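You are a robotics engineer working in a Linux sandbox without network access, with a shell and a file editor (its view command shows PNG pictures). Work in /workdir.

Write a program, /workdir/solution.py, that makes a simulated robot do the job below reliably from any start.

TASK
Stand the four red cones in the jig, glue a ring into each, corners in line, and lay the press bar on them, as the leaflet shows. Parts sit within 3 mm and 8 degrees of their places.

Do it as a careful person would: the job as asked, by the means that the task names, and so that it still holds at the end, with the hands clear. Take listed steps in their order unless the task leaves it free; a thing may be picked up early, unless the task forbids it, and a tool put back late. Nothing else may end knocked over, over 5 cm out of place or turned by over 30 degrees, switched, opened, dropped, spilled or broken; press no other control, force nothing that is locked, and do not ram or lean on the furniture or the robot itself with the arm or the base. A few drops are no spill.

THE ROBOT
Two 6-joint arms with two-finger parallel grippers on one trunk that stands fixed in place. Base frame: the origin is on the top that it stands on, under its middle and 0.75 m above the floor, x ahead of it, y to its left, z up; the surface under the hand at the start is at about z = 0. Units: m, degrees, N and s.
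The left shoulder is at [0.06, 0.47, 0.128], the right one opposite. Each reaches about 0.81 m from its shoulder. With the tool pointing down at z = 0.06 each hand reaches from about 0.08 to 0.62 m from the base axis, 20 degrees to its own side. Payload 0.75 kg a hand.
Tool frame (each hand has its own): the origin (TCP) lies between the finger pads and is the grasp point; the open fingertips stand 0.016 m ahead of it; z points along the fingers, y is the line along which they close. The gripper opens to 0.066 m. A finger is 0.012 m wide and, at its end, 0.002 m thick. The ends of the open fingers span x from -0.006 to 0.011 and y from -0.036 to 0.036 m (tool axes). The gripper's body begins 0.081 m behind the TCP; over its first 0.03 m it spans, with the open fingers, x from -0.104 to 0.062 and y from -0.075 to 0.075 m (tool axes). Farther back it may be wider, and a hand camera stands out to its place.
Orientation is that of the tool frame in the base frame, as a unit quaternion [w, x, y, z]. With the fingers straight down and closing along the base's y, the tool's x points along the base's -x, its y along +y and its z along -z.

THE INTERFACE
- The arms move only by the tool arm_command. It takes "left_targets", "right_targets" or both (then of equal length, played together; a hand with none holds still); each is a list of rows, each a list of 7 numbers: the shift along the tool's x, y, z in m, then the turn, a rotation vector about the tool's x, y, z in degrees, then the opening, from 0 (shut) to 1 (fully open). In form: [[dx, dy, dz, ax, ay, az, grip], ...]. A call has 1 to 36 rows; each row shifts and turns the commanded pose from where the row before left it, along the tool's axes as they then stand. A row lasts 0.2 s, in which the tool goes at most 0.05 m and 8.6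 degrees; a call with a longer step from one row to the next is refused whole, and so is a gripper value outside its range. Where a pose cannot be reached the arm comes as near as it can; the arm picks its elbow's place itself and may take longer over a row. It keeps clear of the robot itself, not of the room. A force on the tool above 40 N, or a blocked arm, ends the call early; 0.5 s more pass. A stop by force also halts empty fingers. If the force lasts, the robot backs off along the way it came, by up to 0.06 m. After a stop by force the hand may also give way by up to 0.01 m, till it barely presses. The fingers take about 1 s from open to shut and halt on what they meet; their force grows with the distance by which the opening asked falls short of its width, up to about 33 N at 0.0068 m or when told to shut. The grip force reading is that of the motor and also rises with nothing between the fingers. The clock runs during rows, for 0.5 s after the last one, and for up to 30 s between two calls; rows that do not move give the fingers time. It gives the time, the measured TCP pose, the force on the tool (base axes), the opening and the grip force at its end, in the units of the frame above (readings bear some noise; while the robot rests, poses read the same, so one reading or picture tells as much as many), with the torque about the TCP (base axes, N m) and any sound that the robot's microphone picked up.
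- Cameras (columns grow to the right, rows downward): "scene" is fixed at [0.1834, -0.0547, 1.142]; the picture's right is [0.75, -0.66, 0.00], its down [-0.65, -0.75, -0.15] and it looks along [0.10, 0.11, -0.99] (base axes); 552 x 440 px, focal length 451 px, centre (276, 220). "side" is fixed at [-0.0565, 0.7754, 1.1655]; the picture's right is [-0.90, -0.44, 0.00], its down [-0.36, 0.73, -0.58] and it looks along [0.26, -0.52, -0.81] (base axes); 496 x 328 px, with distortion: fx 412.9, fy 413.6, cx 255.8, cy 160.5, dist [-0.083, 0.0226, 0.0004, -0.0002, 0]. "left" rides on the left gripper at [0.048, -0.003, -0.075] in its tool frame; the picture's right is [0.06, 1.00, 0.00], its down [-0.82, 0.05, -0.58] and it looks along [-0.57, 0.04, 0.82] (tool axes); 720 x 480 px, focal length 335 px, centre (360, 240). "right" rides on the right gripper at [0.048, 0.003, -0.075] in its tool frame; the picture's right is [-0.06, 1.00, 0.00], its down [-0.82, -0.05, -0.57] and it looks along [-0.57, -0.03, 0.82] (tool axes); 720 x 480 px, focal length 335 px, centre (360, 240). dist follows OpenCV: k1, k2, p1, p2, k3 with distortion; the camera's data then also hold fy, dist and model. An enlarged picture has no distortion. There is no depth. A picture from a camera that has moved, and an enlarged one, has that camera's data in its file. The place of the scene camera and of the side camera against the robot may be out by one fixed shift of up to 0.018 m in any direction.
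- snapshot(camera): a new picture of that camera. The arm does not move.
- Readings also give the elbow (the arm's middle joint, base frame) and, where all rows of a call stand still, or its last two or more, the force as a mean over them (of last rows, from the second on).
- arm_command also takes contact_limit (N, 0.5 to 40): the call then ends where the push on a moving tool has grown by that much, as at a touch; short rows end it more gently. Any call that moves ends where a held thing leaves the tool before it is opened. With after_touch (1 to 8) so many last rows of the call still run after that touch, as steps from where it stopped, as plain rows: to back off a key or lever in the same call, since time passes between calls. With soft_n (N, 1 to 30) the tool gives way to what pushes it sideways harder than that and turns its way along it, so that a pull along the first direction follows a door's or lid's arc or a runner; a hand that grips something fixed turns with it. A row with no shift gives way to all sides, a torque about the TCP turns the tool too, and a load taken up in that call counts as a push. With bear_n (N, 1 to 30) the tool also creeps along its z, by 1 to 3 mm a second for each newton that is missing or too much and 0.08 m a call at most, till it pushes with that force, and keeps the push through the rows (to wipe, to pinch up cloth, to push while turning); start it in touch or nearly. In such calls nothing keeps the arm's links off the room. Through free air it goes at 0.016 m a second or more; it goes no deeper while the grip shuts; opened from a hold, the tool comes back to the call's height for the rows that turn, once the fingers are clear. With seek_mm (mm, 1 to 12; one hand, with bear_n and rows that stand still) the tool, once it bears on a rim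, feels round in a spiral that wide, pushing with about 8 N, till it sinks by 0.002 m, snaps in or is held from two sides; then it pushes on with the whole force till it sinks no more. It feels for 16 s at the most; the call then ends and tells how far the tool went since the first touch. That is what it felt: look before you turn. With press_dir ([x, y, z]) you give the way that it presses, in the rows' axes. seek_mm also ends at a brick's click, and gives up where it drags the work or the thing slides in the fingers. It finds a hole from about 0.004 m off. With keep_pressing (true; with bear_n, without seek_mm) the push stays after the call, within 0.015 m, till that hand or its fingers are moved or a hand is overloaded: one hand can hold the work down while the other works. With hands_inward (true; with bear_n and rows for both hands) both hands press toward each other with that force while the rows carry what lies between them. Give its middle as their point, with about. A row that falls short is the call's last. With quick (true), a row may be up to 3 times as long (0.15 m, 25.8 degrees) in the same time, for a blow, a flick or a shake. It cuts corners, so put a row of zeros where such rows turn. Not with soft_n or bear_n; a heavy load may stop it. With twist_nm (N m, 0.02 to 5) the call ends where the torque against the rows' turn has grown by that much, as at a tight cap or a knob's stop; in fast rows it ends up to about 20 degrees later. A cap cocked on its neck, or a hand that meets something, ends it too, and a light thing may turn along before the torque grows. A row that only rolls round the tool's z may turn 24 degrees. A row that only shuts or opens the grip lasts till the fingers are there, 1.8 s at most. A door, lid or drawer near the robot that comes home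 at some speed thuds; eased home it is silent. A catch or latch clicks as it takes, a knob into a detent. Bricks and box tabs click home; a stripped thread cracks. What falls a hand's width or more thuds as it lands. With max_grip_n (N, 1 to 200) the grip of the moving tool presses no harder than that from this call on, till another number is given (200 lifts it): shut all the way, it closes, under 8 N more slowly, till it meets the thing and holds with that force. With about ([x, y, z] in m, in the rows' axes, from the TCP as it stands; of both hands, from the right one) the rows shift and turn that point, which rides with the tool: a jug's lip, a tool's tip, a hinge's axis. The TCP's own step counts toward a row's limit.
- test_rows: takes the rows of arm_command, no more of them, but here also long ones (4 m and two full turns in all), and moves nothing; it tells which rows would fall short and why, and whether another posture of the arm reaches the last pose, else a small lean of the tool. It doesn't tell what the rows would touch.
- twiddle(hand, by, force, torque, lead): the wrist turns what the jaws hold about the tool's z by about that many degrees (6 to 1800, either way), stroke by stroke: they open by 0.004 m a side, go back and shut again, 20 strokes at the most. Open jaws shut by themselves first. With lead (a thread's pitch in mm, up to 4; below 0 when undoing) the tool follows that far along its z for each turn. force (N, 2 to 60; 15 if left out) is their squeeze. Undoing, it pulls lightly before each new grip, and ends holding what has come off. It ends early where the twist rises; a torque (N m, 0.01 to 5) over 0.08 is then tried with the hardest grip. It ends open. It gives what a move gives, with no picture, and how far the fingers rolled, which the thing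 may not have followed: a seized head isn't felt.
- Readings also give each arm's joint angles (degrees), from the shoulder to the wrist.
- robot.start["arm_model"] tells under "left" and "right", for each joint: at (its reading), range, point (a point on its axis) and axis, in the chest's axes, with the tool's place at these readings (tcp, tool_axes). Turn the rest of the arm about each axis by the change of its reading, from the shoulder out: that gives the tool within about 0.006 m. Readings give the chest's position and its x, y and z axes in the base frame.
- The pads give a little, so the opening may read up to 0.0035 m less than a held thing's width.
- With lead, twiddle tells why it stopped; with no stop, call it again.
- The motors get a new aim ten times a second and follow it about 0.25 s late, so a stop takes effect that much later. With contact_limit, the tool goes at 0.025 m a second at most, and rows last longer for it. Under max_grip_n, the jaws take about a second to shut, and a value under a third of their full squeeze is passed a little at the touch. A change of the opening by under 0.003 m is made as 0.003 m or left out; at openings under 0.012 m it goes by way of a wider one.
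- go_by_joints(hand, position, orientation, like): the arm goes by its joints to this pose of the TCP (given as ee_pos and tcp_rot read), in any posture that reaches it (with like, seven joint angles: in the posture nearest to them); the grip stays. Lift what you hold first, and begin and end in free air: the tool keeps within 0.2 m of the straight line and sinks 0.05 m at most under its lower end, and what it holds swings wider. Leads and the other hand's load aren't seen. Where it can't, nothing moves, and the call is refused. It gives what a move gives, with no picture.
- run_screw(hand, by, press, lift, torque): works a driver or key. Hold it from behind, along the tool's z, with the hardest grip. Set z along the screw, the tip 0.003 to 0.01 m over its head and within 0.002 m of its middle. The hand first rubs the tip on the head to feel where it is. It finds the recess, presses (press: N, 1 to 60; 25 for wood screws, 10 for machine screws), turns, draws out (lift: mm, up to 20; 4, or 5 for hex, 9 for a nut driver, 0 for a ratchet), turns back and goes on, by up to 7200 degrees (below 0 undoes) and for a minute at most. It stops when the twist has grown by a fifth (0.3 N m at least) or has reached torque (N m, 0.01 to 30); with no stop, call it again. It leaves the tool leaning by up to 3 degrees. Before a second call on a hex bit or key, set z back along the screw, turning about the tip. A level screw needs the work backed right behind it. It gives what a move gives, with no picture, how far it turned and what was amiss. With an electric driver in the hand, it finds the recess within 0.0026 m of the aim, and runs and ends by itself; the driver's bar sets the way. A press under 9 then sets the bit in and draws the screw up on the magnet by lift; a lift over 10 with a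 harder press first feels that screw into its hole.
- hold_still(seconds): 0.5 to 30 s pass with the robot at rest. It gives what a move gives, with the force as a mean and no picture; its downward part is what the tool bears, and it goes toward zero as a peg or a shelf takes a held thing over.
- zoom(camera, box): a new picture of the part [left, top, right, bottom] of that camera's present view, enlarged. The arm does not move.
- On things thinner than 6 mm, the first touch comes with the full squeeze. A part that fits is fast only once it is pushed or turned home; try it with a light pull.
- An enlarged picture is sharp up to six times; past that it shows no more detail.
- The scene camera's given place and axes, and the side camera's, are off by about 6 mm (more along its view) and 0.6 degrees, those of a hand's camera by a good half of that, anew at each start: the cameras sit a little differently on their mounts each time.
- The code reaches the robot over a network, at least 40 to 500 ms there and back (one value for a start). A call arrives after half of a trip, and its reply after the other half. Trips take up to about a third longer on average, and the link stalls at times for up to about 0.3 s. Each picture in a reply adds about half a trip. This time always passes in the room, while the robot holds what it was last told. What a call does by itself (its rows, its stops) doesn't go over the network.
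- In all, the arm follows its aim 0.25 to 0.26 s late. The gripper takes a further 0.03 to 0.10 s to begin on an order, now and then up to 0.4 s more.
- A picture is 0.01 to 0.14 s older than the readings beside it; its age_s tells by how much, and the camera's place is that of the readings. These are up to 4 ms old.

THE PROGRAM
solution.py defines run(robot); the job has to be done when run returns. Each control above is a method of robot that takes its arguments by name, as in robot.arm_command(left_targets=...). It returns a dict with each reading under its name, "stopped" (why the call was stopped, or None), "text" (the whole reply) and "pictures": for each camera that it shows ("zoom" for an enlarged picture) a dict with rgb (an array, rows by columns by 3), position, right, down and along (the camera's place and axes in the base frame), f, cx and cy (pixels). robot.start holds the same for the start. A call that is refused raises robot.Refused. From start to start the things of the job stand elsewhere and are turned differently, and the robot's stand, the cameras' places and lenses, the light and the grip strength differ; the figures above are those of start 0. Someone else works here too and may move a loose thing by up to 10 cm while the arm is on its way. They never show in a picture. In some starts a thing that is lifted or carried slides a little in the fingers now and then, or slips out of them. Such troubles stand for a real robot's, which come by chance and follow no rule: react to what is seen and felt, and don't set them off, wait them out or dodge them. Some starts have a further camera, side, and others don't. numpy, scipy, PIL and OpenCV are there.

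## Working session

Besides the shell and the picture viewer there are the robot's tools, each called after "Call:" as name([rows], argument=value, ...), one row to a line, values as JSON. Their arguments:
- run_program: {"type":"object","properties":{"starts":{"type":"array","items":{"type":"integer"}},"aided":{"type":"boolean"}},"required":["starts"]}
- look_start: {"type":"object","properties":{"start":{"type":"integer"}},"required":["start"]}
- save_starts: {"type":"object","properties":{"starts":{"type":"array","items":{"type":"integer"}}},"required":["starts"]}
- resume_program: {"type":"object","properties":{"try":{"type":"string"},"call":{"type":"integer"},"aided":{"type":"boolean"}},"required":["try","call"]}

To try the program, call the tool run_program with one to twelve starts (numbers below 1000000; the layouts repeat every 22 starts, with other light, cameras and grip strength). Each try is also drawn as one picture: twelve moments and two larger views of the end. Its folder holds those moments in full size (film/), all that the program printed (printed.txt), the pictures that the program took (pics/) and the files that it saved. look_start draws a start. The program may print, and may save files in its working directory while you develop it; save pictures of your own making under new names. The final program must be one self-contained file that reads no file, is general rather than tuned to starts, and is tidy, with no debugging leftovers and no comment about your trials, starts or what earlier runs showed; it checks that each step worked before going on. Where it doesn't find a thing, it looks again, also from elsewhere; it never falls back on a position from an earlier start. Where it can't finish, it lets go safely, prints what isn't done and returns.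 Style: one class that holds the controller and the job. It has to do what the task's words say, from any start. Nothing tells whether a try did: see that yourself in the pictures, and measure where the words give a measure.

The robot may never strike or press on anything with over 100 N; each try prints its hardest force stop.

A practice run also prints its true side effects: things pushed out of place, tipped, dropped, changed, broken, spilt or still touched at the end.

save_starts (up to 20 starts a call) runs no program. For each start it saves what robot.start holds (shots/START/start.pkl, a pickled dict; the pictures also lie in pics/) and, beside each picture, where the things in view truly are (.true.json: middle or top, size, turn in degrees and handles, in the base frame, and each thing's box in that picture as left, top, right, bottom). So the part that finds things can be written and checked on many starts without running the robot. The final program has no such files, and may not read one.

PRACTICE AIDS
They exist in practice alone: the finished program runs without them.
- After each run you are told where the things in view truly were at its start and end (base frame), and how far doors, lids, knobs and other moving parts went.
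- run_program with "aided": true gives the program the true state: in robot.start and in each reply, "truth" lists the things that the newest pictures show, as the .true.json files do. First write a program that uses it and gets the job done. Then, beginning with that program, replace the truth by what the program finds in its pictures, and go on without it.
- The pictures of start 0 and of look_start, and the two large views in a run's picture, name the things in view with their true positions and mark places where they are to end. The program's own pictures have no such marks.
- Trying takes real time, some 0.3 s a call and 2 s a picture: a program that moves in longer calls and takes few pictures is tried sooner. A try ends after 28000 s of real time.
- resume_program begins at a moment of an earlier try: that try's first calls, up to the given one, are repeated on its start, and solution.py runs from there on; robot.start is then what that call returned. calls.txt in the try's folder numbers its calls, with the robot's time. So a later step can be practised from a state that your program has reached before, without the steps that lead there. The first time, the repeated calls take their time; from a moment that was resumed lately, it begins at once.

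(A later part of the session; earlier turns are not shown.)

```bash
cd /workdir && cat src/c*.py src/d*.py
```

```text
# ---------------------------------------------------------------- solid models (given in mm)

def circle(radius, z, count=24, y=0.0, phase=0.0, depth=None):
    angles = np.radians(phase + np.arange(count) * 360 / count)
    return np.c_[radius * np.cos(angles), y + (depth or radius) * np.sin(angles), np.full(count, z)]


def hexagon(radius, z, y=0.0):
    """Corners on the y axis, flats facing x."""
    return circle(radius, z, 6, y, 30)


def block(xs, ys, zs):
    return np.array([[x, y, z] for x in xs for y in ys for z in zs], float)


def solid(colour, *points, marks=(), drawn=None, creases=True):
    """Convex hull of the points with its edges; marks are closed lines on its upper face.

    drawn picks, by their two ends, the edges that are modelled well enough to be fitted.
    Without creases, only the outline and the marks are.
    """
    points = np.vstack(points)
    hull = ConvexHull(points)
    normals = hull.equations[:, :3]
    ends, sides = [], []
    for face, corners in enumerate(hull.simplices):
        for k, other in enumerate(hull.neighbors[face]):
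            edge = points[np.delete(corners, k)]
            if other > face and normals[face] @ normals[other] < 0.99999:
                if drawn is None or drawn(edge):
                    ends.append(edge)
                    sides.append((normals[face], normals[other]))
    creased = [creases and a @ b < 0.8 for a, b in sides]
    for line in marks:
        ends += list(np.stack([line, np.roll(line, -1, 0)], 1))
        sides += [(Z, Z)] * len(line)
        creased += [True] * len(line)
    return Record(colour=colour, ends=np.reshape(ends, (-1, 2, 3)) / 1000,
                  sides=np.reshape(sides, (-1, 2, 3)), creased=np.array(creased, bool),
                  planes=np.unique(hull.equations.round(6), axis=0) / [1, 1, 1, 1000],
                  corners=points / 1000)


SOCKET_Y = np.array([-0.15, -0.05, 0.05, 0.15])
SOCKET_TOP, PIN_Y, PIN_TOP = 0.0645, 0.212, 0.155
JIG = [solid("brown", block((-42, 42), (-235, 235), (0, 12)), drawn=lambda e: e[:, 2].min() > 1)]
JIG += [solid("blue", circle(33.6, 12, y=y), circle(29.1, 64.5, y=y),
              marks=[hexagon(21.6, 64.5, y)], drawn=lambda e: e[:, 2].max() > 13)
        for y in SOCKET_Y * 1000]
JIG += [solid("any", circle(5, 22, 16, y), circle(5, 153, 16, y), circle(4, 155, 16, y),
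              drawn=lambda e: e[:, 2].max() > 23) for y in (-212, 212)]
JIG += [solid("any", circle(11, 12, y=y), circle(11, 22, y=y), drawn=lambda e: e[:, 2].max() > 13)
        for y in (-212, 212)]

# The cone's origin is the middle of its mouth, its tip on -z.
CONE = [solid("red", hexagon(41, 0), hexagon(2.3, -99))]

RING = [solid("cream", circle(15, 0), *(circle(radius, z, 6, phase=phase) for z in (14.5, 16)
                                        for radius, phase in ((29.8, 10), (32.6, 30), (29.8, 50))),
              marks=[circle(13.6, 5.2, 16)], drawn=lambda e: e[:, 2].min() > 14, creases=False)]

BAR = [solid("steel", block((-13.8, 13.8), (-228, 228), (12, 24)),
             marks=[circle(6.4, 24, 16, y) for y in (-212, 212)]),
       solid("slate", *(block((x - 11, 11 - x), (y - 34.8, 34.8 - y), (24, 48 - z))
                        for x, y, z in {*itertools.permutations((0, 3.3, 3.3)),
                                        *itertools.permutations((1, 1, 3.3))}), creases=False)]
BAR += [solid("any", circle(27, 0, y=y), circle(27, 2, y=y), circle(10, 10, y=y),
              drawn=lambda e: False) for y in SOCKET_Y * 1000]

BOTTLE = [solid("any", circle(17, 0, depth=11.5), circle(17, 50, depth=11.5), circle(6.8, 63),
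                drawn=lambda e: e[:, 2].max() < 1 or np.ptp(e[:, 2]) > 1),
          solid("yellow", circle(7.4, 63, 16), circle(7.4, 72, 16), circle(3.4, 75.4, 16)),
          solid("yellow", circle(3.4, 75.4, 12), circle(0.7, 108, 12))]
NOZZLE = pose((0, 0, 0.108))
HOLES = np.array([[0, -PIN_Y, 0.012], [0, PIN_Y, 0.012]])
CLOSE_UPS = {"bottle": [NOZZLE[:3, 3]], "bar": HOLES}


# What stands round the work: the robot's own pole and bases, and, from the jig, the bench's walls.
FLOOR = [solid("any", block((-300, 1000), (-1200, 1200), (-100, 0)))]
STAND = [solid("any", circle(radius, 0, 12), circle(radius, top, 12))
         for radius, top in ((24, 1100), (55, 40))]
BASE = [solid("any", circle(radius, 0, 12), circle(radius, top, 12))
        for radius, top in ((100, 22), (62, 165))]
# An arm refuses to bring its hand, by its own readings, into this room round its base.
NO_ENTRY = [solid("any", circle(radius, 0), circle(radius, top))
            for radius, top in ((122, 73), (65, 205))]
WALLS = [solid("any", block((-700, 600), (-800, -625), (-100, 1000))),
         solid("any", block((430, 600), (-800, 1200), (-100, 1000)))]
LEAFLET = [solid("any", block((225, 430), (-310, 310), [0]), block((345, 430), (-310, 310), [250]))]


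def edge_balls(parts):
    """Small balls along a model's outline, to stand for it while it is carried."""
    points = []
    for part in parts:
        for corner, other in itertools.combinations(part.corners[::1 + len(part.corners) // 14], 2):
            points += list(np.linspace(corner, other, 2 + int(norm(other - corner) / 0.02)))
    points = np.array(points)
    outermost = np.argsort(-norm(points - points.mean(0), axis=1))
    _, first = np.unique((points[outermost] / 0.02).round(), axis=0, return_index=True)
    return np.c_[points[outermost][first], np.full(len(first), 0.001)]


def rest(height, headings, place=np.eye(4)):
    """A way to lie: the height of the thing's coloured patch, the turns to try, and its pose
    from the spot on the bench under that patch."""
    return Record(height=height, headings=sorted(headings, key=abs), place=place)


def kind(parts, count, colour, radius, *rests, usual=0.75, least=30, rough=0.004):
    """A sort of thing, which shows as a patch of a colour and radius; its first rest is the usual one.

    usual is the share of its edges that a good fit finds; a view must show at least so many points
    of them. rough is the share by which its distance, judged by its size, may be out.
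    """
    return Record(parts=parts, count=count, colour=colour, radius=radius, rests=rests, usual=usual,
                  least=least, rough=rough, balls=edge_balls(parts))


KINDS = {
    "jig": kind(JIG, 1, "blue", 0.03, rest(0.05, [0], pose((0, 0.05, 0))), usual=0.7),
    "cone": kind(CONE, 4, "red", 0.03,
                 rest(0.03, range(-180, 180, 24), pose((0.027, 0, 0.0336), turn(71.3 * Y)))),
    "bar": kind(BAR, 1, "slate", 0.014, rest(0.045, range(-90, 90, 10)),
                rest(0.17, range(-30, 31, 10), pose(0.125 * Z)), usual=0.7),
    "ring": kind(RING, 4, "cream", 0.028, rest(0.015, (0, 20, 40)), least=20, rough=0.015),
    "bottle": kind(BOTTLE, 1, "yellow", 0.009, rest(0.055, (45, 90, 135, 180)),
                   rest(0.011, range(-180, 180, 20), pose((0, 0.075, 0.0112), turn(90 * X))),
                   usual=0.65, least=10, rough=0.06),
}


def label_of(name):
    return name.split()[0]


def kind_of(name):
    return KINDS[label_of(name)]


def names_of(label):
    count = KINDS[label].count
    return [label] if count == 1 else [f"{label} {k + 1}" for k in range(count)]


def mirrored(width, colour, points, **options):
    """A pair of finger solids at an opening, in the tool frame."""
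    points = np.array(points, float) + [0, width * 500, 0]
    return [solid(colour, points * [1, side, 1], **options) for side in (-1, 1)]


def fingertips(width):
    """The outline of the fingers' ends."""
    points = [[8.9, 0, 16], [-1.1, 0, 16], [8.9, 1.5, 16], [-1.1, 1.5, 16],
              [-10.6, 0, -45], [-10.6, 20, -45], [18.6, 0, -30], [18.6, 20, -30]]
    return mirrored(width, "dark", points, drawn=lambda e: e[:, 2].max() > 0, creases=False)


def finger_shadow(width):
    """A little more than the fingers cover in their camera's picture."""
    return mirrored(width, "dark", np.vstack([block((-2.3, 10), (-1, 2.5), [17]),
                                              block((-13, 21), (-1, 21), [-30]),
                                              block((-17, 29), (-1, 21), [-62])]))


# ---------------------------------------------------------------- pictures

def camera_pose(picture):
    axes = np.array([picture["right"], picture["down"], picture["along"]]).T
    return pose(picture["position"], Rotation.from_matrix(axes).as_matrix())


def lens_of(picture):
    return dict(f=picture["f"], centre=np.array([picture["cx"], picture["cy"]]),
                size=np.array(picture["rgb"].shape[1::-1]))


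def white_of(picture):
    """Colour of the bench in a picture, scaled to a mean of one."""
    view = Record(frame=camera_pose(picture), **lens_of(picture))
    rgb = cv2.blur(picture["rgb"].astype(np.float32), (5, 5))[::4, ::4]
    pixels = np.dstack(np.meshgrid(np.arange(rgb.shape[1]), np.arange(rgb.shape[0]))) * 4.0
    spots = on_plane(view, pixels.reshape(-1, 2), 0.0)
    bench = rgb.reshape(-1, 3)[(abs(spots[:, 0] - 0.28) < 0.24) & (abs(spots[:, 1]) < 0.56)]
    if len(bench) < 200:
        bench = rgb.reshape(-1, 3)
    bench = bench[bench.sum(1) >= np.percentile(bench.sum(1), 60)]
    white = np.median(bench / bench.mean(1, keepdims=True), axis=0)
    return white.astype(np.float32)


def make_view(picture, white, frame):
    """A picture scaled so that the bench is about (1, 1, 1), with its camera."""
    rgb = cv2.GaussianBlur(picture["rgb"].astype(np.float32), (0, 0), 0.9) / white
    level = max(np.percentile(rgb[::4, ::4].mean(2), 80), 110.0)
    return Record(rgb=(rgb / level).astype(np.float32), frame=frame, maps={},
                  balls=np.zeros((0, 4)), **lens_of(picture))


def colour_score(colour, rgb):
    """How well pixels match a named colour, from 0 to 1."""
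    logs = np.log(rgb + 0.027)
    red, blue, level = logs[..., 0] - logs[..., 1], logs[..., 2] - logs[..., 1], rgb.mean(-1)
    lit = ramp(level, 0.16, 0.28)
    if colour == "red":
        return ramp(red, 0.3, 0.55) * ramp(blue, -0.4, -0.25)
    if colour == "blue":
        return ramp(blue - red, 0.18, 0.33) * ramp(level, 0.08, 0.16)
    if colour == "brown":
        return ramp(red, 0.05, 0.13) * ramp(-blue, 0.05, 0.13) * ramp(-red, -0.55, -0.35) * lit
    if colour == "cream":
        return ramp(-blue, 0.08, 0.15) * ramp(-red, -0.15, -0.09) * ramp(blue, -0.6, -0.45) * lit
    if colour == "yellow":
        return ramp(-blue, 0.4, 0.65) * ramp(-red, -0.5, -0.35) * lit
    if colour == "steel":
        bluish = ramp(blue - red, 0.02, 0.07) * ramp(red - blue, -0.33, -0.22)
        return np.maximum(bluish * ramp(level, 0.25, 0.4), ramp(level, 1.12, 1.25))
    if colour == "slate":
        return ramp(-level, -0.8, -0.55) * ramp(-abs(blue - red), -0.35, -0.25)
    if colour == "white":
        return ramp(-red, -0.3, -0.18) * ramp(blue, -0.3, -0.18) * ramp(level, 0.35, 0.5)
    if colour == "dark":
        return ramp(-rgb.max(-1), -0.55, -0.33)
    return np.ones_like(level)


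def colour_map(view, colour):
    if colour not in view.maps:
        view.maps[colour] = colour_score(colour, view.rgb)
    return view.maps[colour]


def project(view, points):
    """Pixels of points given in the camera's frame."""
    return points[..., :2] / np.maximum(points[..., 2:], 1e-3) * view.f + view.centre


def pixel_of(view, points):
    return project(view, carry(inv(view.frame), points))


def on_plane(view, pixels, height):
    """Where the rays through the pixels meet a level plane."""
    pixels = np.atleast_2d(pixels)
    rays = np.c_[(pixels - view.centre) / view.f, np.ones(len(pixels))] @ view.frame[:3, :3].T
    origin = view.frame[:3, 3]
    return origin + rays * ((height - origin[2]) / np.minimum(rays[:, 2:], -1e-6))


def in_picture(view, pixels, border=3):
    return ((pixels > border) & (pixels < view.size - border)).all(-1)


def look_up(image, pixels):
    pixels = (pixels - 0.5).astype(np.float32)
    return cv2.remap(image, pixels[..., 0], pixels[..., 1], cv2.INTER_LINEAR,
                     borderMode=cv2.BORDER_REPLICATE)


def hidden(part, points, eye):
    """Which points the part hides from the eye; all in the part's frame."""
    near = points @ part.planes[:, :3].T + part.planes[:, 3] + 2e-4
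    far = part.planes[:, :3] @ eye + part.planes[:, 3] + 2e-4
    crossing = near / np.where(near == far, 1e-9, near - far)
    enter = np.where(near > 0, np.where(far < 0, crossing, 2), 0).max(1)
    leave = np.where((near <= 0) & (far > 0), crossing, 1).min(1)
    return enter < leave


def behind_balls(view, points):
    """Which points, given in the camera's frame, the balls that stand for the arms hide."""
    distance = norm(points, axis=1, keepdims=True)
    ahead = points / distance @ view.balls[:, :3].T
    aside = (view.balls[:, :3] ** 2).sum(1) - ahead ** 2
    return ((aside < view.balls[:, 3] ** 2) & (ahead > 0) & (ahead < distance)).any(1)


def visible_edges(view, parts, relative, blockers=(), step=5.0):
    """Points along the edges that the camera sees of a model at a pose relative to it.

    blockers are pairs of another model and its pose relative to the camera.
    """
    eye = inv(relative)[:3, 3]
    points, normals, outer, owner = [], [], [], []
    for index, part in enumerate(parts):
        facing = np.einsum("ejk,ek->ej", part.sides, eye - part.ends[:, 0]) > 0
        rim = facing[:, 0] != facing[:, 1]
        ends = carry(relative, part.ends)
        keep = (rim | (facing.all(1) & part.creased)) & (ends[..., 2].min(1) > 0.015)
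        pixels = project(view, ends[keep])
        along = pixels[:, 1] - pixels[:, 0]
        length = norm(along, axis=1) + 1e-9
        across = along[:, ::-1] * [1, -1] / length[:, None]
        middle = part.corners.mean(0)
        inward = project(view, carry(relative, 0.98 * part.ends[keep, 0] + 0.02 * middle))
        across *= np.where((across * (inward - pixels[:, 0])).sum(1) > 0, -1, 1)[:, None]
        counts = np.clip(length / step, 1, 90).astype(int) * (length > 1)
        edge = np.repeat(np.arange(len(counts)), counts)
        share = (np.arange(len(edge)) - np.repeat(np.cumsum(counts) - counts, counts) + 0.5)
        share = (share / counts[edge])[:, None]
        points.append(part.ends[keep][edge, 0] * (1 - share) + part.ends[keep][edge, 1] * share)
        normals.append(across[edge])
        outer.append(rim[keep][edge])
        owner.append(np.full(len(edge), index))
    points, normals, outer, owner = map(np.concatenate, (points, normals, outer, owner))
    seen = in_picture(view, project(view, carry(relative, points)))
    seen &= ~behind_balls(view, carry(relative, points))
    for index, part in enumerate(parts):
        seen[seen] = ~hidden(part, points[seen], eye) | (owner[seen] == index)
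    for others, place in blockers:
        theirs = carry(inv(place) @ relative, points)
        for part in others:
            seen[seen] = ~hidden(part, theirs[seen], inv(place)[:3, 3])
    colours = np.array([part.colour for part in parts])[owner[seen]]
    return Record(points=points[seen], normals=normals[seen], outer=outer[seen], colours=colours)


def edge_evidence(view, edges, pixels, reach):
    """Strength of a fitting edge in the picture at offsets along each point's normal."""
    offsets = np.arange(-reach - 3, reach + 3.01, 0.5)
    lines = pixels[:, None] + offsets[:, None] * edges.normals[:, None]
    sideways = edges.normals[:, None, ::-1] * [1.5, -1.5]
    profile = sum(look_up(view.rgb, lines + k * sideways) for k in (-1, 0, 1)) / 3
    logs = np.log(profile + 0.15)
    change = logs[:, 7:-5] - logs[:, 5:-7]
    grey = change.mean(2, keepdims=True)
    slope = np.sqrt(grey[..., 0] ** 2 + 6 * ((change - grey) ** 2).sum(2))
    match = np.ones(profile.shape[:2], np.float32)
    for colour in set(edges.colours):
        match[edges.colours == colour] = colour_score(colour, profile[edges.colours == colour])
    inside, outside = match[:, :-12], match[:, 12:]
    plain = (edges.colours == "any")[:, None]
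    fitting = np.where(edges.outer[:, None], inside * (1 - 0.7 * outside),
                       0.7 * np.maximum(inside, outside))
    return offsets[6:-6], slope, np.where(plain, 0.5, fitting)


def match_edges(view, edges, pixels, reach):
    """The offset of the picture's edge from each point, and a weight for it."""
    offsets, slope, fitting = edge_evidence(view, edges, pixels, reach)
    strength = slope / (slope + 0.04) * (0.08 + 0.92 * fitting)
    peak = (slope[:, 1:-1] >= slope[:, 2:]) & (slope[:, 1:-1] > slope[:, :-2])
    score = peak * strength[:, 1:-1] * np.exp(-0.5 * (offsets[1:-1] / reach) ** 2)
    best, rows = score.argmax(1) + 1, np.arange(len(pixels))
    before, top, after = (slope[rows, best + k] for k in (-1, 0, 1))
    shift = np.clip(0.25 * (before - after) / np.minimum(before - 2 * top + after, -1e-6), -1, 1)
    return offsets[best] + shift, strength[rows, best] * (score.max(1) > 0.03)


def best_shift(view, edges, pixels, reach):
    """The shift in the picture, within reach, that lays the model's outline on its colour."""
    stride = max(1.5, reach / 22)
    steps = np.arange(-reach, reach + 0.1, stride)
    shifts = np.dstack(np.meshgrid(steps, steps)).reshape(-1, 2)
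    score = np.zeros(len(shifts))
    for colour in set(edges.colours) - {"any"}:
        pick = np.nonzero((edges.colours == colour) & edges.outer)[0]
        if len(pick):
            thin = 1 + len(pick) // 150
            pick = pick[::thin]
            image = cv2.GaussianBlur(colour_map(view, colour), (0, 0), stride)
            spots = pixels[pick] + shifts[:, None]
            gap = edges.normals[pick] * (1.5 + 1.5 * stride)
            score += thin * (look_up(image, spots - gap) - look_up(image, spots + gap)).sum(1)
    score *= 1 - 0.3 * (shifts ** 2).sum(1) / reach ** 2
    return shifts[score.argmax()], stride


def pixel_motion(view, relative, points):
    """Derivative of the points' pixels by a twist of the model."""
    base = project(view, carry(relative, points))
    moved = [project(view, carry(relative @ from_twist(0.01 * e), points)) for e in np.eye(6)]
    return (np.stack(moved, 2) - base[..., None]) * 100


def fit_once(view, parts, guess, doubt, blockers, start, slack):
    """One run of the edge fit, from coarse to fine, begun at the pose start."""
    lost = Record(share=0.0, count=0, merit=0.0)
    edges = visible_edges(view, parts, start, blockers)
    if len(edges.points) < 12:
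        return lost
    prior, relative = inv(doubt), start
    motion = pixel_motion(view, start, edges.points)
    sigma = np.sqrt(np.median(np.einsum("nik,kl,nil->n", motion, doubt, motion)))
    reach = float(np.clip(slack * sigma, 3, 110))
    if reach > 7:
        shift, stride = best_shift(view, edges, project(view, carry(start, edges.points)), reach)
        mean = motion.mean(0)
        gain = doubt @ mean.T @ inv(mean @ doubt @ mean.T + np.eye(2))
        relative = start @ from_twist(gain @ shift)
        reach = min(reach, 6 + 2 * stride + reach / 10)
    for _ in range(16):
        edges = visible_edges(view, parts, relative, blockers)
        if len(edges.points) < 12:
            return lost
        pixels = project(view, carry(relative, edges.points))
        offsets, weights = match_edges(view, edges, pixels, np.ceil(reach))
        slopes = np.einsum("ni,nik->nk", edges.normals, pixel_motion(view, relative, edges.points))
        strayed, step = to_twist(inv(guess) @ relative), np.zeros(6)
        for scale in (1.0, 0.5, 0.3, 0.25):
            misses = offsets - slopes @ step
            trust = weights / (1 + (misses / max(scale * reach, 0.6)) ** 2) ** 2
            information = (slopes.T * trust) @ slopes * 0.5
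            step = np.linalg.solve(information + prior,
                                   0.5 * slopes.T @ (trust * offsets) - prior @ strayed)
        relative = relative @ from_twist(step)
        moved = np.sqrt(np.mean((slopes @ step) ** 2))
        if reach <= 2 and moved < 0.15:
            break
        reach = max(2, reach * (0.75 if moved < reach / 5 else 0.9))
    found = (abs(offsets - slopes @ step) < 1.3) & (weights > 0.12)
    return Record(relative=relative, information=information, pull=prior @ (strayed + step),
                  share=float(found.mean()), count=int(found.sum()), merit=float(trust.mean()))


def fit_model(view, parts, guess, doubt, blockers=(), good=0.7, tries=6, slack=2.5):
    """Fits a model's edges to the view, from a guess of its pose relative to the camera.

    doubt is the guess's covariance, as a twist of the model. Gives the pose, what the picture
    tells there (curvature and slope of the likelihood) and the share of the edges found.
    """
    best = fit_once(view, parts, guess, doubt, blockers, guess, slack)
    strays = np.random.default_rng(0).standard_normal((tries // 2, 6)) @ np.linalg.cholesky(doubt).T
    for stray in np.stack([strays, -strays], 1).reshape(-1, 6):
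        if best.share >= good:
            break
        other = fit_once(view, parts, guess, doubt, blockers, guess @ from_twist(stray), slack)
        if other.merit * other.count > best.merit * best.count:
            best = other
    return best


def colour_spots(view, colour, height, radius):
    """Places at a height over the bench, best first, where a patch of that colour and size lies."""
    cell = 0.004
    xs, ys = np.meshgrid(np.arange(-0.05, 0.66, cell), np.arange(-0.7, 0.62, cell))
    plane = np.dstack([xs, ys, np.full(xs.shape, height)])
    pixels = pixel_of(view, plane)
    plan = look_up(colour_map(view, colour), pixels) * in_picture(view, pixels, 0)
    near, far = (cv2.GaussianBlur(plan, (0, 0), k * radius / cell) for k in (0.7, 1.6))
    patch = near - far
    peaks = (patch > 0.07) & (patch >= cv2.dilate(patch, np.ones((11, 11))))
    return plane[peaks][np.argsort(-patch[peaks])]
```

```bash
cd /workdir && cat src/e*.py && sed -n 1,290p src/f*.py
```

```text
# ---------------------------------------------------------------- the arms

SIDE = {"left": 1, "right": -1}
SHOULDER = {hand: np.array([0.0603, 0.47 * side, 0.128]) for hand, side in SIDE.items()}
AXES = np.array([Z, Y, Y, Z, Y, Z])
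LINKS = np.array([[0, 0, 0], [0.06, 0, 0.3], [0, 0, 0], [0, 0, 0.3], [0, 0, 0], [0, 0, 0.1998]])
LOWEST = np.array([-170, -100, 20, -170, 10, -168])
HIGHEST = np.array([170, 67, 170, 170, 122, 168])
PLAY = np.array([0.28, 0.52, 0.32, 0.1, 0.08, 0.24])
FULL_OPENING = 0.066
CAMERA_MOUNT = {"left": pose((0.048, -0.003, -0.0743), turn((-28.09, -26.47, 83.63))),
                "right": pose((0.048, 0.003, -0.0743), turn((-26.9, -28.55, 90.22)))}

# Balls that cover the arm, as x, y, z and radius in mm.
UPPER_ARM = np.array([[0, 0, z, 42] for z in (120, 180, 240, 300)] + [[60, 0, 300, 45]]) / 1000
FOREARM = np.array([[0, 0, z, 40] for z in (50, 100, 150, 200, 250, 300)]) / 1000
RAIL = ((14, 10, -96, 16), (9, 34, -96, 16), (4, 58, -96, 16), (11, 69, -87, 7))
GRIPPER = np.array([[x * a, y * b, z, radius] for x, y, z, radius in RAIL for a in (-1, 1) for b in (-1, 1)]
                   + [[0, 0, z, 36] for z in (-125, -160)] + [[52, 0, -90, 16]]
                   + [[x, y, -120, 25] for x in (-55, -85) for y in (-14, 14)]) / 1000
FINGER = np.array([[3.5 + side * x, y, z, radius] for side in (-1, 1) for x, y, z, radius in
                   ((3, 1.5, 14, 2), (4, 2.5, 6, 3.5), (5.5, 3.5, -4, 5), (7, 5.5, -17, 7),
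                    (8.5, 8, -33, 10), (11, 10, -50, 12), (14, 11, -67, 14))]) / 1000


def other_hand(hand):
    return "left" if hand == "right" else "right"


def joint_signs(hand):
    """The left arm's readings are mirrored."""
    return np.where(AXES[:, 2] > 0, -SIDE[hand], 1)


def chain(hand, joints):
    """The frame of each joint, turned, and last the tool's; joints may be a whole path."""
    joints = np.asarray(joints, float)
    turns = np.tile(np.eye(4), joints.shape + (1, 1))
    rotations = turn((joints[..., None] * AXES).reshape(-1, 3))
    turns[..., :3, :3] = rotations.reshape(joints.shape + (3, 3))
    frames, frame = [], pose(SHOULDER[hand])
    for k, link in enumerate(LINKS):
        frames.append(frame @ turns[..., k, :, :])
        frame = frames[-1] @ pose(link)
    return frames + [frame]


def solve_arm(hand, tool):
    """Joint angles for a tool pose, with elbow up and wrist bent forward; None out of reach."""
    wrist = tool[:3, 3] - LINKS[5, 2] * tool[:3, 2] - SHOULDER[hand]
    upper, fore, distance = norm(LINKS[1]), LINKS[3, 2], norm(wrist)
    if not 0.03 < distance < upper + fore:
        return None
    opening = np.arccos((upper ** 2 + distance ** 2 - fore ** 2) / (2 * upper * distance))
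    bend = np.arccos((distance ** 2 - upper ** 2 - fore ** 2) / (2 * upper * fore))
    crook = angle_between(LINKS[1], Z)
    arm = [heading(wrist), angle_between(wrist, Z) - np.degrees(opening) - crook,
           np.degrees(bend) + crook]
    rest = (turn(arm[0] * Z) @ turn((arm[1] + arm[2]) * Y)).T @ tool[:3, :3]
    twist, pitch = heading(rest[:, 2]), angle_between(rest[:, 2], Z)
    roll = heading((turn(twist * Z) @ turn(pitch * Y)).T @ rest[:, 0])
    return np.array(arm + [twist, pitch, roll])


def leeway(joints):
    """Degrees left to the nearest joint limit."""
    return np.minimum(joints - LOWEST, HIGHEST - joints).min()


def finger_balls(width):
    ball = FINGER + [0, width / 2, 0, 0]
    return np.vstack([ball, ball * [1, -1, 1, 1]])


def placed_balls(frames, balls):
    """The balls in the base frame, for each of the frames."""
    centres = np.einsum("...ij,kj->...ki", frames[..., :3, :3], balls[:, :3])
    radii = np.broadcast_to(balls[:, 3:], centres.shape[:-1] + (1,))
    return np.concatenate([centres + frames[..., None, :3, 3], radii], -1)


def gap_to_model(parts, place, balls):
    """A lower bound of each ball's distance from a model."""
    local = carry(inv(place), balls[..., :3])
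    gaps = np.full(local.shape[:-1], 0.06)
    for part in parts:
        low, high = part.corners.min(0) - 0.1, part.corners.max(0) + 0.1
        near = ((local > low) & (local < high)).all(-1)
        outside = (local[near] @ part.planes[:, :3].T + part.planes[:, 3]).max(1)
        gaps[near] = np.minimum(gaps[near], outside - balls[near][:, 3])
    return gaps


def paced(hand, path, speed):
    """The path cut into rows, gently sped up and slowed down; speed 1 is a brisk pace."""
    tools = chain(hand, path)[-1]
    turns = Rotation.from_matrix(tools[:-1, :3, :3].transpose(0, 2, 1) @ tools[1:, :3, :3])
    effort = np.max([norm(np.diff(tools[:, :3, 3], axis=0), axis=1) / 0.034,
                     np.degrees(turns.magnitude()) / 6.2,
                     abs(np.diff(path, axis=0)).max(1) / 8], axis=0)
    effort = np.r_[0, np.cumsum(effort / speed + 1e-6)]
    for count in itertools.count(1):
        steps = np.minimum(1, np.minimum(np.arange(1, count + 1), np.arange(count, 0, -1)) / 3)
        if steps.sum() >= effort[-1]:
            marks = np.cumsum(steps) / steps.sum() * effort[-1]
            return np.stack([np.interp(marks, effort, angles) for angles in path.T], 1)


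# ---------------------------------------------------------------- the controller

JOINT_DOUBT = spread(0.5, 0.6, 0.6, 1.8, 1.6, 3.2)
SLACK = spread(0.5, 0.5, 0.5, 1.8, 1.8, 1.8)
FIT_NOISE = spread(0.2, 0.2, 0.2, 0.3, 0.3, 0.3)
ON_BENCH = spread(0.2, 0.2, 14, 14, 14, 0.3)
LEANING = spread(9, 9, 0, 0, 0, 6)
IN_HAND = spread(7, 7, 7, 5, 5, 5)
CREEP = spread(0.3, 0.3, 0.3, 0.2, 0.2, 0.2)
MARGIN = 0.022
STAND_OFF = 0.075
WITHDRAWAL = 0.055
PARKED = np.array([0.0, -22, 82, 0, 112, 0])
LOOKOUTS = [("right", (0.28, -0.3, 0.25), 35), ("left", (0.3, 0.3, 0.25), -35),
            ("right", (0.38, -0.47, 0.22), 0), ("right", (0.2, -0.12, 0.25), 70),
            ("left", (0.3, 0.14, 0.25), -55)]
SEAT_HEIGHT = {"cone": 0.1165, "ring": 0.1005, "bar": 0.1165}
RING_BITE = 0.0055
RING_ORDER = (3, 2, 1, 0)
OPEN_TIME = 53  # seconds within which a ring must follow its glue
MOST_TROUBLES = 14


def seats_of(label, socket):
    """The poses on the jig, all as good as each other, in which a part is to end."""
    y, turns = (0, (0, 180)) if label == "bar" else (SOCKET_Y[socket], range(0, 360, 60))
    return [pose((0, y, SEAT_HEIGHT[label]), turn(yaw * Z)) for yaw in turns]


def glue_spot(socket, direction):
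    """The middle of a cone's seat in a flat or a corner, on the jig."""
    radius = 0.0286 if direction % 60 == 0 else 0.0318
    return carry(seats_of("cone", socket)[0] @ spin(direction * Z), [radius, 0, -0.0044])


def levelled(place, lying):
    """The pose nearest to a place in which a thing lies just as in one of its rests."""
    spot = place @ inv(lying.place)
    return pose(spot[:3, 3] * [1, 1, 0], turn(heading(spot[:, 0]) * Z)) @ lying.place


def lowest_point(parts, place):
    return min(carry(place, part.corners)[:, 2].min() for part in parts)


def pinch(height, yaw, slant, pad, roll=0):
    """The tool's pose on a thing, with a point (x, z) of the pads at a height on its axis."""
    return pose((0, 0, height), tool_axes(yaw, slant, roll)) @ pose((-pad[0], 0, -pad[1]))


def ring_pinch(slant):
    """Across two flats, with just the fingers' ends below the rim."""
    lean = np.radians(abs(slant))
    return pinch(0.016, 30, slant, (0.0045, 0.016 - (RING_BITE - 0.0045 * np.sin(lean)) / np.cos(lean)))


# How each kind is handled: the grasps and the turns about its axis that give others, both with a
# cost; the grip's opening, width and force; the pace at which it is carried; the heights above
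# its seat at which it arrives and is let go.
HEXAGONAL = [(0, yaw) for yaw in range(0, 360, 60)]
GRIPS = {
    "cone": Record(grasps=[(abs(slant - 65) / 2 + roll / 6, pinch(-0.0325, 0, slant, (pad, 0.004), roll))
                           for slant in (58, 71, 85, 100) for roll, pad in ((0, -0.0045), (180, 0.0135))],
                   turns=HEXAGONAL, opening=FULL_OPENING, widths=(0.045, 0.063), force=15, pace=0.8,
                   hover=0.075, release=0.005),
    "bottle": Record(grasps=[(4 * abs(68 - slant) + cost, pinch(0.043, 0, slant, (0.004, pad)))
                             for slant in (52, 60, 68, 74) for cost, pad in ((0, 0.004), (400, 0.0095))],
                     turns=[(60 * abs(np.sin(2 * yaw)) + 50 * abs(np.sin(yaw)), np.degrees(yaw))
                            for yaw in np.radians(range(0, 360, 15))],
                     opening=FULL_OPENING, widths=(0.015, 0.04), force=19, pace=1.25),
    "ring": Record(grasps=[(abs(slant - 8) / 2, ring_pinch(slant)) for slant in (-28, -15, 0, 15, 30, 42)],
                   turns=HEXAGONAL, opening=FULL_OPENING, widths=(0.052, 0.061), force=12, pace=1.1,
                   hover=0.045, release=RING_BITE + 0.0025),
    "bar": Record(grasps=[(abs(slant - 15), pinch(0.037, 90, slant, (0.0045, 0.009)))
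                          for slant in (0, 8, 16, 28)],
                  turns=[(0, 0), (0, 180)], opening=0.036, widths=(0.014, 0.023), force=200, pace=0.7,
                  hover=0.06, release=0.001),
}


class Assembly:
    """The robot's belief about the bench, its moves and the job.

    The belief is a Kalman filter over a tree of frames: hands, cameras and things, each placed
    in its parent. A step that goes wrong raises RuntimeError and is tried again after a new look.
    """

    def __init__(self, robot):
        self.robot = robot
        self.nodes, self.arms, self.slots = {}, {}, {}
        self.seated, self.homes, self.strayed = {}, {}, set()
        self.fresh_until, self.last_let_go, self.unglued = [0.0] * 4, 0.0, []
        self.calibrated = False
        self.doubt = np.zeros((0, 0))
        self.random = np.random.default_rng(0)
        pictures = robot.start["pictures"]
        self.white = {camera: white_of(pictures[camera]) for camera in ("scene", *SIDE)}
        self.lenses = {camera: lens_of(pictures[camera]) for camera in self.white}
        self.set_node("scene camera", None, camera_pose(pictures["scene"]),
                      spread(0.7, 0.7, 0.6, 11, 11, 12))
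        for hand in SIDE:
            self.arms[hand] = Record(offsets=np.zeros(6), grip=1.0, opening=FULL_OPENING, load=None,
                                     sag=np.zeros(6), shunned=[], adrift=False)
            self.set_doubt(hand + " joints", JOINT_DOUBT)
            self.set_node(hand, None, np.eye(4), SLACK)
            self.set_node(hand + " camera", hand, CAMERA_MOUNT[hand],
                          spread(0.3, 0.3, 0.3, 2.7, 2.7, 2.7))
        self.take_readings(robot.start)
        for hand in SIDE:
            self.restart_command(hand)

    # ------------------------------------------------------------ belief

    def set_doubt(self, name, doubt):
        if name not in self.slots:
            self.slots[name] = slice(len(self.doubt), len(self.doubt) + 6)
            self.doubt = np.pad(self.doubt, (0, 6))
        slot = self.slots[name]
        self.doubt[slot], self.doubt[:, slot] = 0, 0
        self.doubt[slot, slot] = doubt

    def add_doubt(self, name, doubt):
        self.doubt[self.slots[name], self.slots[name]] += doubt

    def set_node(self, name, parent, local, doubt, wander=IN_HAND):
        """wander is how far the thing may have strayed when it isn't seen where it should be."""
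        self.nodes[name] = Record(parent=parent, local=local, wander=wander)
        self.set_doubt(name, doubt)

    def forget(self, name):
        """A thing isn't where it was believed to be; it may now lie anyhow."""
        del self.nodes[name]
        self.strayed.add(label_of(name))

    def things(self, sort=None):
        return [name for name in self.nodes if label_of(name) in ([sort] if sort else KINDS)]

    def loose(self, sort=None):
        return [name for name in self.things(sort) if self.nodes[name].parent is None and name != "jig"]

    def joints(self, hand):
        return self.arms[hand].reading + self.arms[hand].offsets

    def place(self, name):
        """A frame's pose in the base frame."""
        if name is None:
            return np.eye(4)
        node = self.nodes[name]
        above = chain(name, self.joints(name))[-1] if name in SIDE else self.place(node.parent)
        return above @ node.local

    def seen_from(self, origin, name):
        return inv(self.place(origin)) @ self.place(name)

    def slopes(self, name, origin=None):
        """Derivative, by the filter's state, of a frame's twist against another frame."""
        slopes = np.zeros((6, len(self.doubt)))
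        if name in SIDE:
            back = inv(self.place(name))
            slopes[:, self.slots[name + " joints"]] = np.transpose(
                [adjoint(back @ frame)[:, :3] @ axis
                 for frame, axis in zip(chain(name, self.joints(name)), AXES)])
        elif self.nodes[name].parent:
            slopes = adjoint(inv(self.nodes[name].local)) @ self.slopes(self.nodes[name].parent)
        slopes[:, self.slots[name]] += np.eye(6)
        if origin:
            slopes -= adjoint(self.seen_from(name, origin)) @ self.slopes(origin)
        return slopes

    def doubt_between(self, origin, name):
        slopes = self.slopes(name, origin)
        return slopes @ self.doubt @ slopes.T + FIT_NOISE

    def hand_over(self, name, parent, doubt, wander=IN_HAND):
        """From now on the thing rides with another frame."""
        change = np.eye(len(self.doubt))
        change[self.slots[name]] = self.slopes(name, parent)
        self.doubt = change @ self.doubt @ change.T
        self.nodes[name] = Record(parent=parent, local=self.seen_from(parent, name), wander=wander)
        self.add_doubt(name, doubt)

    def weigh(self, camera, name, fit):
        """The change of state that a fit calls for, the doubt it removes and how odd it is."""
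        noise = FIT_NOISE * (max(0, 0.8 - fit.share) / 0.06) ** 2
        if name not in SIDE:
            depth = np.r_[0, 0, 0, 1000 * kind_of(name).rough * inv(fit.relative)[:3, 3]]
            noise += np.outer(depth, depth)
        slopes, prior = self.slopes(name, camera), inv(self.doubt_between(camera, name) + noise)
        miss = to_twist(inv(self.seen_from(camera, name)) @ fit.relative)
        left = inv(fit.information + prior)
        twist = left @ (fit.information @ miss + fit.pull)
        gain = self.doubt @ slopes.T @ prior
        return gain @ twist, gain @ (inv(prior) - left) @ gain.T, twist @ prior @ twist

    def absorb(self, camera, name, fit, wanted=True):
        """Takes a fit into the belief, unless it is too odd to be true; tells which.

        The odd fit of a wanted thing means that it has strayed or, on the jig, that the hand has.
        """
        change, removed, oddness = self.weigh(camera, name, fit)
        if oddness > 22:
            hand = self.nodes[camera].parent
            if name == "jig" or name in self.seated.values():
                if hand and oddness < 150:
                    self.add_doubt(hand, 4 * SLACK)
            elif wanted:
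                self.add_doubt(name, 4 * self.nodes[name].wander)
            change, removed, oddness = self.weigh(camera, name, fit)
            if oddness > 45:
                return False
        self.doubt -= (removed + removed.T) / 2
        for other, node in self.nodes.items():
            node.local = node.local @ from_twist(change[self.slots[other]])
        for hand, arm in self.arms.items():
            arm.offsets = arm.offsets + change[self.slots[hand + " joints"]]
        return True

    def fade_slack(self, hand, degrees):
        """What the joint offsets don't explain holds only near the posture where it was seen."""
        kept, slot = np.exp(-degrees / 150), self.slots[hand]
        self.nodes[hand].local = from_twist(kept * to_twist(self.nodes[hand].local))
        self.doubt[slot] *= kept
        self.doubt[:, slot] *= kept
        self.add_doubt(hand, (1 - kept ** 2) * SLACK)

    # ------------------------------------------------------------ looking

    def view_of(self, camera, picture):
        view = make_view(picture, self.white[camera], self.place(camera + " camera"))
        view.source, view.camera = camera, camera + " camera"
        balls = np.vstack([self.arm_balls(hand) for hand in SIDE if hand != camera])
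        view.balls = np.c_[carry(inv(view.frame), balls[:, :3]), balls[:, 3] + 0.004]
        return view

    def snapshot(self, camera):
        return self.view_of(camera, self.robot.snapshot(camera=camera)["pictures"][camera])

    def zoom(self, camera, points):
        """An enlarged picture that shows the points."""
        lens = Record(frame=self.place(camera + " camera"), **self.lenses[camera])
        pixels, size = pixel_of(lens, points), lens.size
        half = np.clip((np.ptp(pixels, axis=0) / size).max() * 1.25, 1 / 4, 1) * size / 2
        middle = np.clip((pixels.min(0) + pixels.max(0)) / 2, half, size - half)
        box = [int(round(edge)) for edge in (*(middle - half), *(middle + half))]
        return self.view_of(camera, self.robot.zoom(camera=camera, box=box)["pictures"]["zoom"])

    def blockers(self, view, name):
        """What may hide a thing in a view, with its pose relative to the camera.

        A cone's model is solid, so it mustn't hide the ring that lies in it.
        """
        nested = name in self.things("ring") and self.nodes[name].parent
        models = [(kind_of(other).parts, self.seen_from(view.camera, other)) for other in self.things()
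                  if other != name and not (nested and label_of(other) == "cone")]
        if view.source in SIDE:
            models.append((finger_shadow(self.arms[view.source].width),
                           self.seen_from(view.camera, view.source)))
        return models

    def observe(self, view, name, wanted=False):
        """Corrects the belief by a thing's edges. None if they are out of sight, False if amiss.

        A wanted thing is also searched for farther from where it should be.
        """
        sort, blockers = kind_of(name), self.blockers(view, name)
        guess, doubt = self.seen_from(view.camera, name), self.doubt_between(view.camera, name)
        if (visible_edges(view, sort.parts, guess, blockers).colours != "any").sum() < sort.least:
            return None
        fit = fit_model(view, sort.parts, guess, 2 * doubt, blockers, sort.usual + 0.13, 6)
        if fit.share < sort.usual + 0.05 and (wanted or name == "jig"):
            doubt = 6 * doubt + (name != "jig") * self.nodes[name].wander
            wider = fit_model(view, sort.parts, guess, doubt, blockers, sort.usual + 0.05, 10)
            if wider.share > fit.share + 0.08 and wider.count > fit.count:
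                fit = wider
        if fit.share < (0.72 if wanted else 0.85) * sort.usual or fit.count < 0.7 * sort.least:
            return False
        return self.absorb(view.camera, name, fit, wanted)

    def sees(self, hand, name, *others):
        """Whether a new picture of the hand's camera shows the thing; the others are used if it shows them."""
        view = self.snapshot(hand)
        for other in others:
            self.observe(view, other)
        return bool(self.observe(view, name, True))

    def look_closely(self, camera, point, span, *names):
        """Uses what an enlarged picture round a point shows of the things; gives that picture."""
        view = self.zoom(camera, point + block(*[(-span, span)] * 2, [0]))
        for name in names:
            self.observe(view, name)
```

```bash
cd /workdir && sed -n 290,600p src/f*.py
```

```text
            self.observe(view, name)
        return view

    def play_of(self, label, lying):
        """How far, as a twist of its own, a thing of a kind may be from where it seems to rest."""
        into = adjoint(inv(lying.place))
        return into @ (ON_BENCH + (label in self.strayed) * LEANING) @ into.T

    def match_spot(self, camera, label, lying, spot):
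        """The best fit, in an enlarged picture, of a thing that rests with its patch at a spot."""
        sort, into = KINDS[label], adjoint(inv(lying.place))
        span = 1.2 * norm(carry(lying.place, sort.balls[:, :3]), axis=1).max()
        view = self.zoom(camera, spot + block((-span, span), (-span, span), [0]))
        blockers, fits = self.blockers(view, None), []
        doubt = self.play_of(label, lying) + into @ spread(0.6, 0.6, 0, 0, 0, 10) @ into.T
        for yaw in lying.headings:
            guess = inv(view.frame) @ pose(spot * [1, 1, 0], turn(yaw * Z)) @ lying.place
            fits.append(fit_model(view, sort.parts, guess, doubt, blockers, tries=0))
            if len(fits) >= 4 and max(fit.share for fit in fits) > sort.usual and label not in self.strayed:
                break
        best = max(fits, key=lambda fit: fit.merit * (fit.count >= 20))
        best.lying = lying
        return best

    def set_on_bench(self, name, place, lying, looseness):
        """Believes a thing to rest at about a place, as flat as it can lie."""
        into = adjoint(inv(lying.place))
        doubt = spread(0.2, 0.2, looseness, looseness, looseness, 0.3)
        self.set_node(name, None, levelled(place, lying), into @ doubt @ into.T,
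                      self.play_of(label_of(name), lying))

    def is_free(self, view, spot):
        """Whether no known thing, and no part of the robot, lies on the line of sight to a spot."""
        models = [(kind_of(name).parts, self.place(name)) for name in self.things()] + self.stands()
        return not (behind_balls(view, carry(inv(view.frame), [spot]))[0] or any(
            hidden(part, carry(inv(place), [spot]), carry(inv(place), view.frame[:3, 3]))[0]
            for parts, place in models for part in parts))

    def missing(self, *labels):
        return [name for label in labels for name in names_of(label) if name not in self.nodes]

    def discover(self, view, label):
        """Adds the things of a kind that the view shows and that are still missing."""
        sort, wanted, fits = KINDS[label], len(self.missing(label)), []
        for lying in sort.rests[:None if label in self.strayed else 1] if wanted else ():
            spots = colour_spots(view, sort.colour, lying.height, sort.radius)
            tried = []
            for spot in itertools.islice(filter(partial(self.is_free, view), spots), wanted + 5):
                if sum(fit.share > sort.usual for fit in tried) < wanted:
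                    tried.append(self.match_spot(view.source, label, lying, spot))
            fits += tried
        for fit in sorted(fits, key=lambda fit: -fit.merit):
            if self.missing(label) and fit.share > 0.8 * sort.usual and fit.count >= 20:
                name, place = self.missing(label)[0], self.place(view.camera) @ fit.relative
                if self.is_free(view, carry(place @ inv(fit.lying.place), fit.lying.height * Z)):
                    self.set_on_bench(name, place, fit.lying, 100)
                    self.absorb(view.camera, name, fit)

    def calibrate_camera(self, hand):
        """Finds how the hand's camera sits, from the fingertips that it sees."""
        view = self.snapshot(hand)
        fit = fit_model(view, fingertips(self.arms[hand].width), self.seen_from(view.camera, hand),
                        self.doubt_between(view.camera, hand), good=0.9)
        if fit.share > 0.6:
            self.absorb(view.camera, hand, fit)
        return view

    # ------------------------------------------------------------ keeping clear

    def arm_balls(self, hand, joints=None, opening=0.0):
        frames = chain(hand, self.joints(hand) if joints is None else joints)
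        fingers = finger_balls(max(self.arms[hand].width, opening))
        return np.concatenate([placed_balls(frames[1], UPPER_ARM), placed_balls(frames[3], FOREARM),
                               placed_balls(frames[6], GRIPPER), placed_balls(frames[6], fingers)], -2)

    def stands(self):
        return [(STAND, np.eye(4))] + [(BASE, pose(SHOULDER[hand] * [1, 1, 0])) for hand in SIDE]

    def gaps(self, hand, path, touched=(), load=None):
        """For each posture and obstacle, the least distance from the arm and its load to it.

        Fingers and load may come near the touched things. load is a thing and its pose in the
        hand; without one, the fingers are taken to be open.
        """
        arm, path = self.arms[hand], np.atleast_2d(path)
        balls, as_read = (self.arm_balls(hand, path - k * arm.offsets, 0 if load else arm.opening)
                          for k in (0, 1))
        upper, body = len(UPPER_ARM), len(UPPER_ARM) + len(FOREARM) + len(GRIPPER)
        if load:
            carried = placed_balls(chain(hand, path)[-1] @ load[1], kind_of(load[0]).balls)
            balls = np.concatenate([balls, carried], 1)
        checks = [(parts, place, balls[:, upper:]) for parts, place in self.stands()]
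        checks += [(FLOOR, np.eye(4), balls[:, :body if "bench" in touched else None]),
                   (NO_ENTRY, pose(SHOULDER[hand] * [1, 1, 0]), as_read[:, upper + len(FOREARM):])]
        if "jig" in self.nodes:
            bench = pose(self.place("jig")[:3, 3])
            checks += [(WALLS, bench, balls), (LEAFLET, bench, balls[:, :body])]
        for name in self.things():
            if name != arm.load and not (load and name == load[0]):
                checks.append((kind_of(name).parts, self.place(name),
                               balls[:, :body if name in touched else None]))
        other = self.arm_balls(other_hand(hand))
        apart = norm(balls[:, :body, None, :3] - other[:, :3], axis=-1)
        apart = (apart - balls[:, :body, None, 3] - other[:, 3]).min((1, 2)) - 0.02
        return np.stack([gap_to_model(*check).min(1) for check in checks] + [apart], 1)

    def posture(self, hand, tool):
        """The joint angles that bring the tool to a pose; None if the arm can't take them."""
        joints = solve_arm(hand, tool @ inv(self.nodes[hand].local))
        return None if joints is None or leeway(joints) < 0 else joints

    def strain(self, hand, tools, touched=(), load=None):
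        """A cost of passing through these tool poses, once the other arm is out of the way.

        It is high near joint limits and obstacles, and where the arm has been stopped before.
        """
        path = [self.posture(hand, tool) for tool in tools]
        if any(joints is None for joints in path) or abs(np.diff(path, axis=0)).max(initial=0) > 45:
            return np.inf
        gaps, room = self.gaps(hand, path, touched, load).min(0)[:-1], leeway(np.array(path))
        if gaps.min() < 0 or room < 3:
            return np.inf
        failures = sum(abs(path - joints).max(1).min() < 12 for joints in self.arms[hand].shunned)
        return 150 * ((ramp(-gaps, -0.025, 0) ** 2).sum() + ramp(-room, -20, 0) ** 2 + failures)

    def load_of(self, hand):
        name = self.arms[hand].load
        return name and (name, self.nodes[name].local)

    def route(self, hand, start, goal):
        """A path of joint angles from the start to the goal that keeps clear of everything.

        The straight way and ways over the top are tried first; the best is then bent at random.
        """
        load = self.load_of(hand)
        ends = self.gaps(hand, [start, goal], load=load)

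        def rated(stops):
            path = np.vstack([np.linspace(a, b, 2 + int(abs(b - a).max() / 2))
                              for a, b in zip((start, *stops), (*stops, goal))])
            gone = np.r_[0, np.cumsum(abs(np.diff(path, axis=0)).max(1))][:, None]
            wanted = np.minimum(ends[0] + (gone - 3) / 1200, ends[1] + (gone[-1] - gone - 3) / 1200)
            gaps = self.gaps(hand, path, load=load)
            lack = (wanted.clip(max=MARGIN) - gaps).clip(min=0) * 1000
            touches = (gaps < np.minimum(0.004, ends.min(0) - 0.002)).any()
            return Record(stops=stops, path=path, touches=touches, clear=lack.max() < 2,
                          cost=(lack ** 2 * (1 + 9 * ramp(-gaps, -0.012, 0))).sum()
                          + 500 * touches + gone[-1, 0] / 2)

        def lifted(end, height):
            joints = self.posture(hand, raised(chain(hand, end)[-1], height))
            return end if joints is None else joints

        best = rated(np.linspace(start, goal, 6)[1:-1])
        for heights in itertools.product((0, 0.05, 0.11, 0.17), repeat=2):
            if not best.clear:
                option = rated(np.linspace(*map(lifted, (start, goal), heights), 4))
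                best = min(best, option, key=lambda way: way.cost)
        for trial in range(900):
            if best.clear and not best.touches or trial >= 300 and not best.touches:
                return best.path
            moved = self.random.random((4, 1)) < 0.4
            bend = moved * self.random.standard_normal(6) * self.random.choice((2, 5, 12))
            option = rated(np.clip(best.stops + bend, LOWEST, HIGHEST))
            best = min(best, option, key=lambda way: way.cost)
        raise RuntimeError(f"the {hand} arm finds no free way")

    # ------------------------------------------------------------ moving

    def take_readings(self, reply):
        self.clock = reply["time_s"]
        for hand, arm in self.arms.items():
            w, x, y, z = reply[hand + "_tcp_rot"]
            arm.tool = pose(reply[hand + "_ee_pos"], Rotation.from_quat([x, y, z, w]).as_matrix())
            arm.width = reply[hand + "_gripper_width"]
            arm.reading = np.delete(reply[hand + "_joint angles"], 2) * joint_signs(hand)
            finer = solve_arm(hand, arm.tool)
            if finer is not None and abs(finer - arm.reading).max() < 0.6:
                arm.reading = finer

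    def restart_command(self, hand):
        """At the start and after a stop, the commanded pose is the measured one."""
        arm = self.arms[hand]
        arm.command, arm.commanded_tool, arm.lean = arm.reading, arm.tool, np.zeros(6)

    def send(self, hand, rows, **options):
        arm = self.arms[hand]
        before = arm.reading
        reply = self.robot.arm_command(**{hand + "_targets": rows}, **options)
        self.take_readings(reply)
        self.fade_slack(hand, abs(arm.reading - before).sum())
        stopped = reply["stopped"] or ""
        short = "out of reach" in reply["text"] and np.any(np.array(rows)[:, :6])
        if stopped or short:
            self.restart_command(hand)
            arm.adrift = not stopped
        if arm.load and ("left the tool" in stopped or arm.width < GRIPS[label_of(arm.load)].widths[0] / 2):
            name, arm.load, self.last_let_go = arm.load, None, self.clock
            self.forget(name)
            raise RuntimeError(f"the {name} slipped out of the fingers")
        if stopped or short:
            arm.shunned.append(self.joints(hand))
            raise RuntimeError(f"the {hand} arm was stopped: {stopped or 'out of reach'}")
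        if arm.load:
            self.add_doubt(arm.load, CREEP)

    def realign(self, hand):
        """After a move that fell short the commanded pose is unknown, till it is given outright."""
        arm = self.arms[hand]
        x, y, z, w = Rotation.from_matrix(arm.commanded_tool[:3, :3]).as_quat().tolist()
        self.take_readings(self.robot.go_by_joints(
            hand=hand, position=arm.commanded_tool[:3, 3].tolist(), orientation=[w, x, y, z],
            like=np.insert(arm.command * joint_signs(hand), 2, 0).tolist()))
        arm.adrift = False

    def play(self, hand, path, speed, pressing=False):
        """Runs the arm along a path of joint angles.

        Each joint's command leads by the play that friction leaves it, on the side to which it
        last moved, and by its sag, which shows only while the arm isn't pressing on something.
        """
        arm = self.arms[hand]
        aim = self.joints(hand)
        if not pressing:
            arm.sag = arm.command - aim - PLAY * arm.lean
        rows = []
        for joints in paced(hand, path, speed):
            moves = abs(joints - aim) > 0.07
            arm.lean = np.where(moves, np.sign(joints - aim), arm.lean)
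            aim = np.where(moves, joints, aim)
            arm.command = aim + arm.sag + PLAY * arm.lean
            goal = chain(hand, arm.command)[-1]
            whole = inv(arm.commanded_tool) @ goal
            pieces = 1 + int(max(norm(whole[:3, 3]) / 0.049, norm(rotvec(whole)) / 8.5))
            for tool in between(arm.commanded_tool, goal, pieces):
                step = inv(arm.commanded_tool) @ tool
                rows.append([*map(float, step[:3, 3]), *map(float, rotvec(step)), arm.grip])
                arm.commanded_tool = tool
        for first in range(0, len(rows), 36):
            self.send(hand, rows[first:first + 36])

    def line(self, hand, *tools):
        """A path of joint angles through tool poses, in straight lines."""
        path, last = [self.joints(hand)], self.place(hand)
        for tool in tools:
            count = 1 + int(max(norm(tool[:3, 3] - last[:3, 3]) / 0.01, norm(rotvec(inv(last) @ tool)) / 3))
            path += [solve_arm(hand, step @ inv(self.nodes[hand].local))
                     for step in between(last, tool, count)]
            last = tool
        if any(joints is None or leeway(joints) < -3 for joints in path[1:]):
            raise RuntimeError(f"the {hand} arm can't reach there")

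    def glide(self, hand, *tools, speed=0.5, pressing=False):
        self.play(hand, self.line(hand, *tools), speed, pressing)

    def travel(self, hand, tool):
        """Goes to a tool pose by a free way."""
        goal, load = self.posture(hand, tool), self.arms[hand].load
        if goal is None:
            raise RuntimeError(f"the {hand} arm can't reach there")
        self.play(hand, self.route(hand, self.joints(hand), goal), GRIPS[label_of(load)].pace if load else 1.2)

    def miss(self, hand, tool):
        """How far the hand is from a tool pose, in mm."""
        twist = to_twist(inv(tool) @ self.place(hand))
        return norm(twist[3:]) + 0.7 * norm(twist[:3])

    def settle(self, hand, tool, within, speed=0.5, tries=5):
        """Glides to a tool pose and corrects till it is within so many mm."""
        for _ in range(tries):
            self.glide(hand, tool, speed=speed)
            if self.miss(hand, tool) < within:
                break

    def set_grip(self, hand, opening, **options):
        arm = self.arms[hand]
        if arm.grip != opening / FULL_OPENING:
            arm.grip, arm.opening = opening / FULL_OPENING, opening or arm.opening
            self.send(hand, [[0, 0, 0, 0, 0, 0, arm.grip]] * 2, **options)
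```

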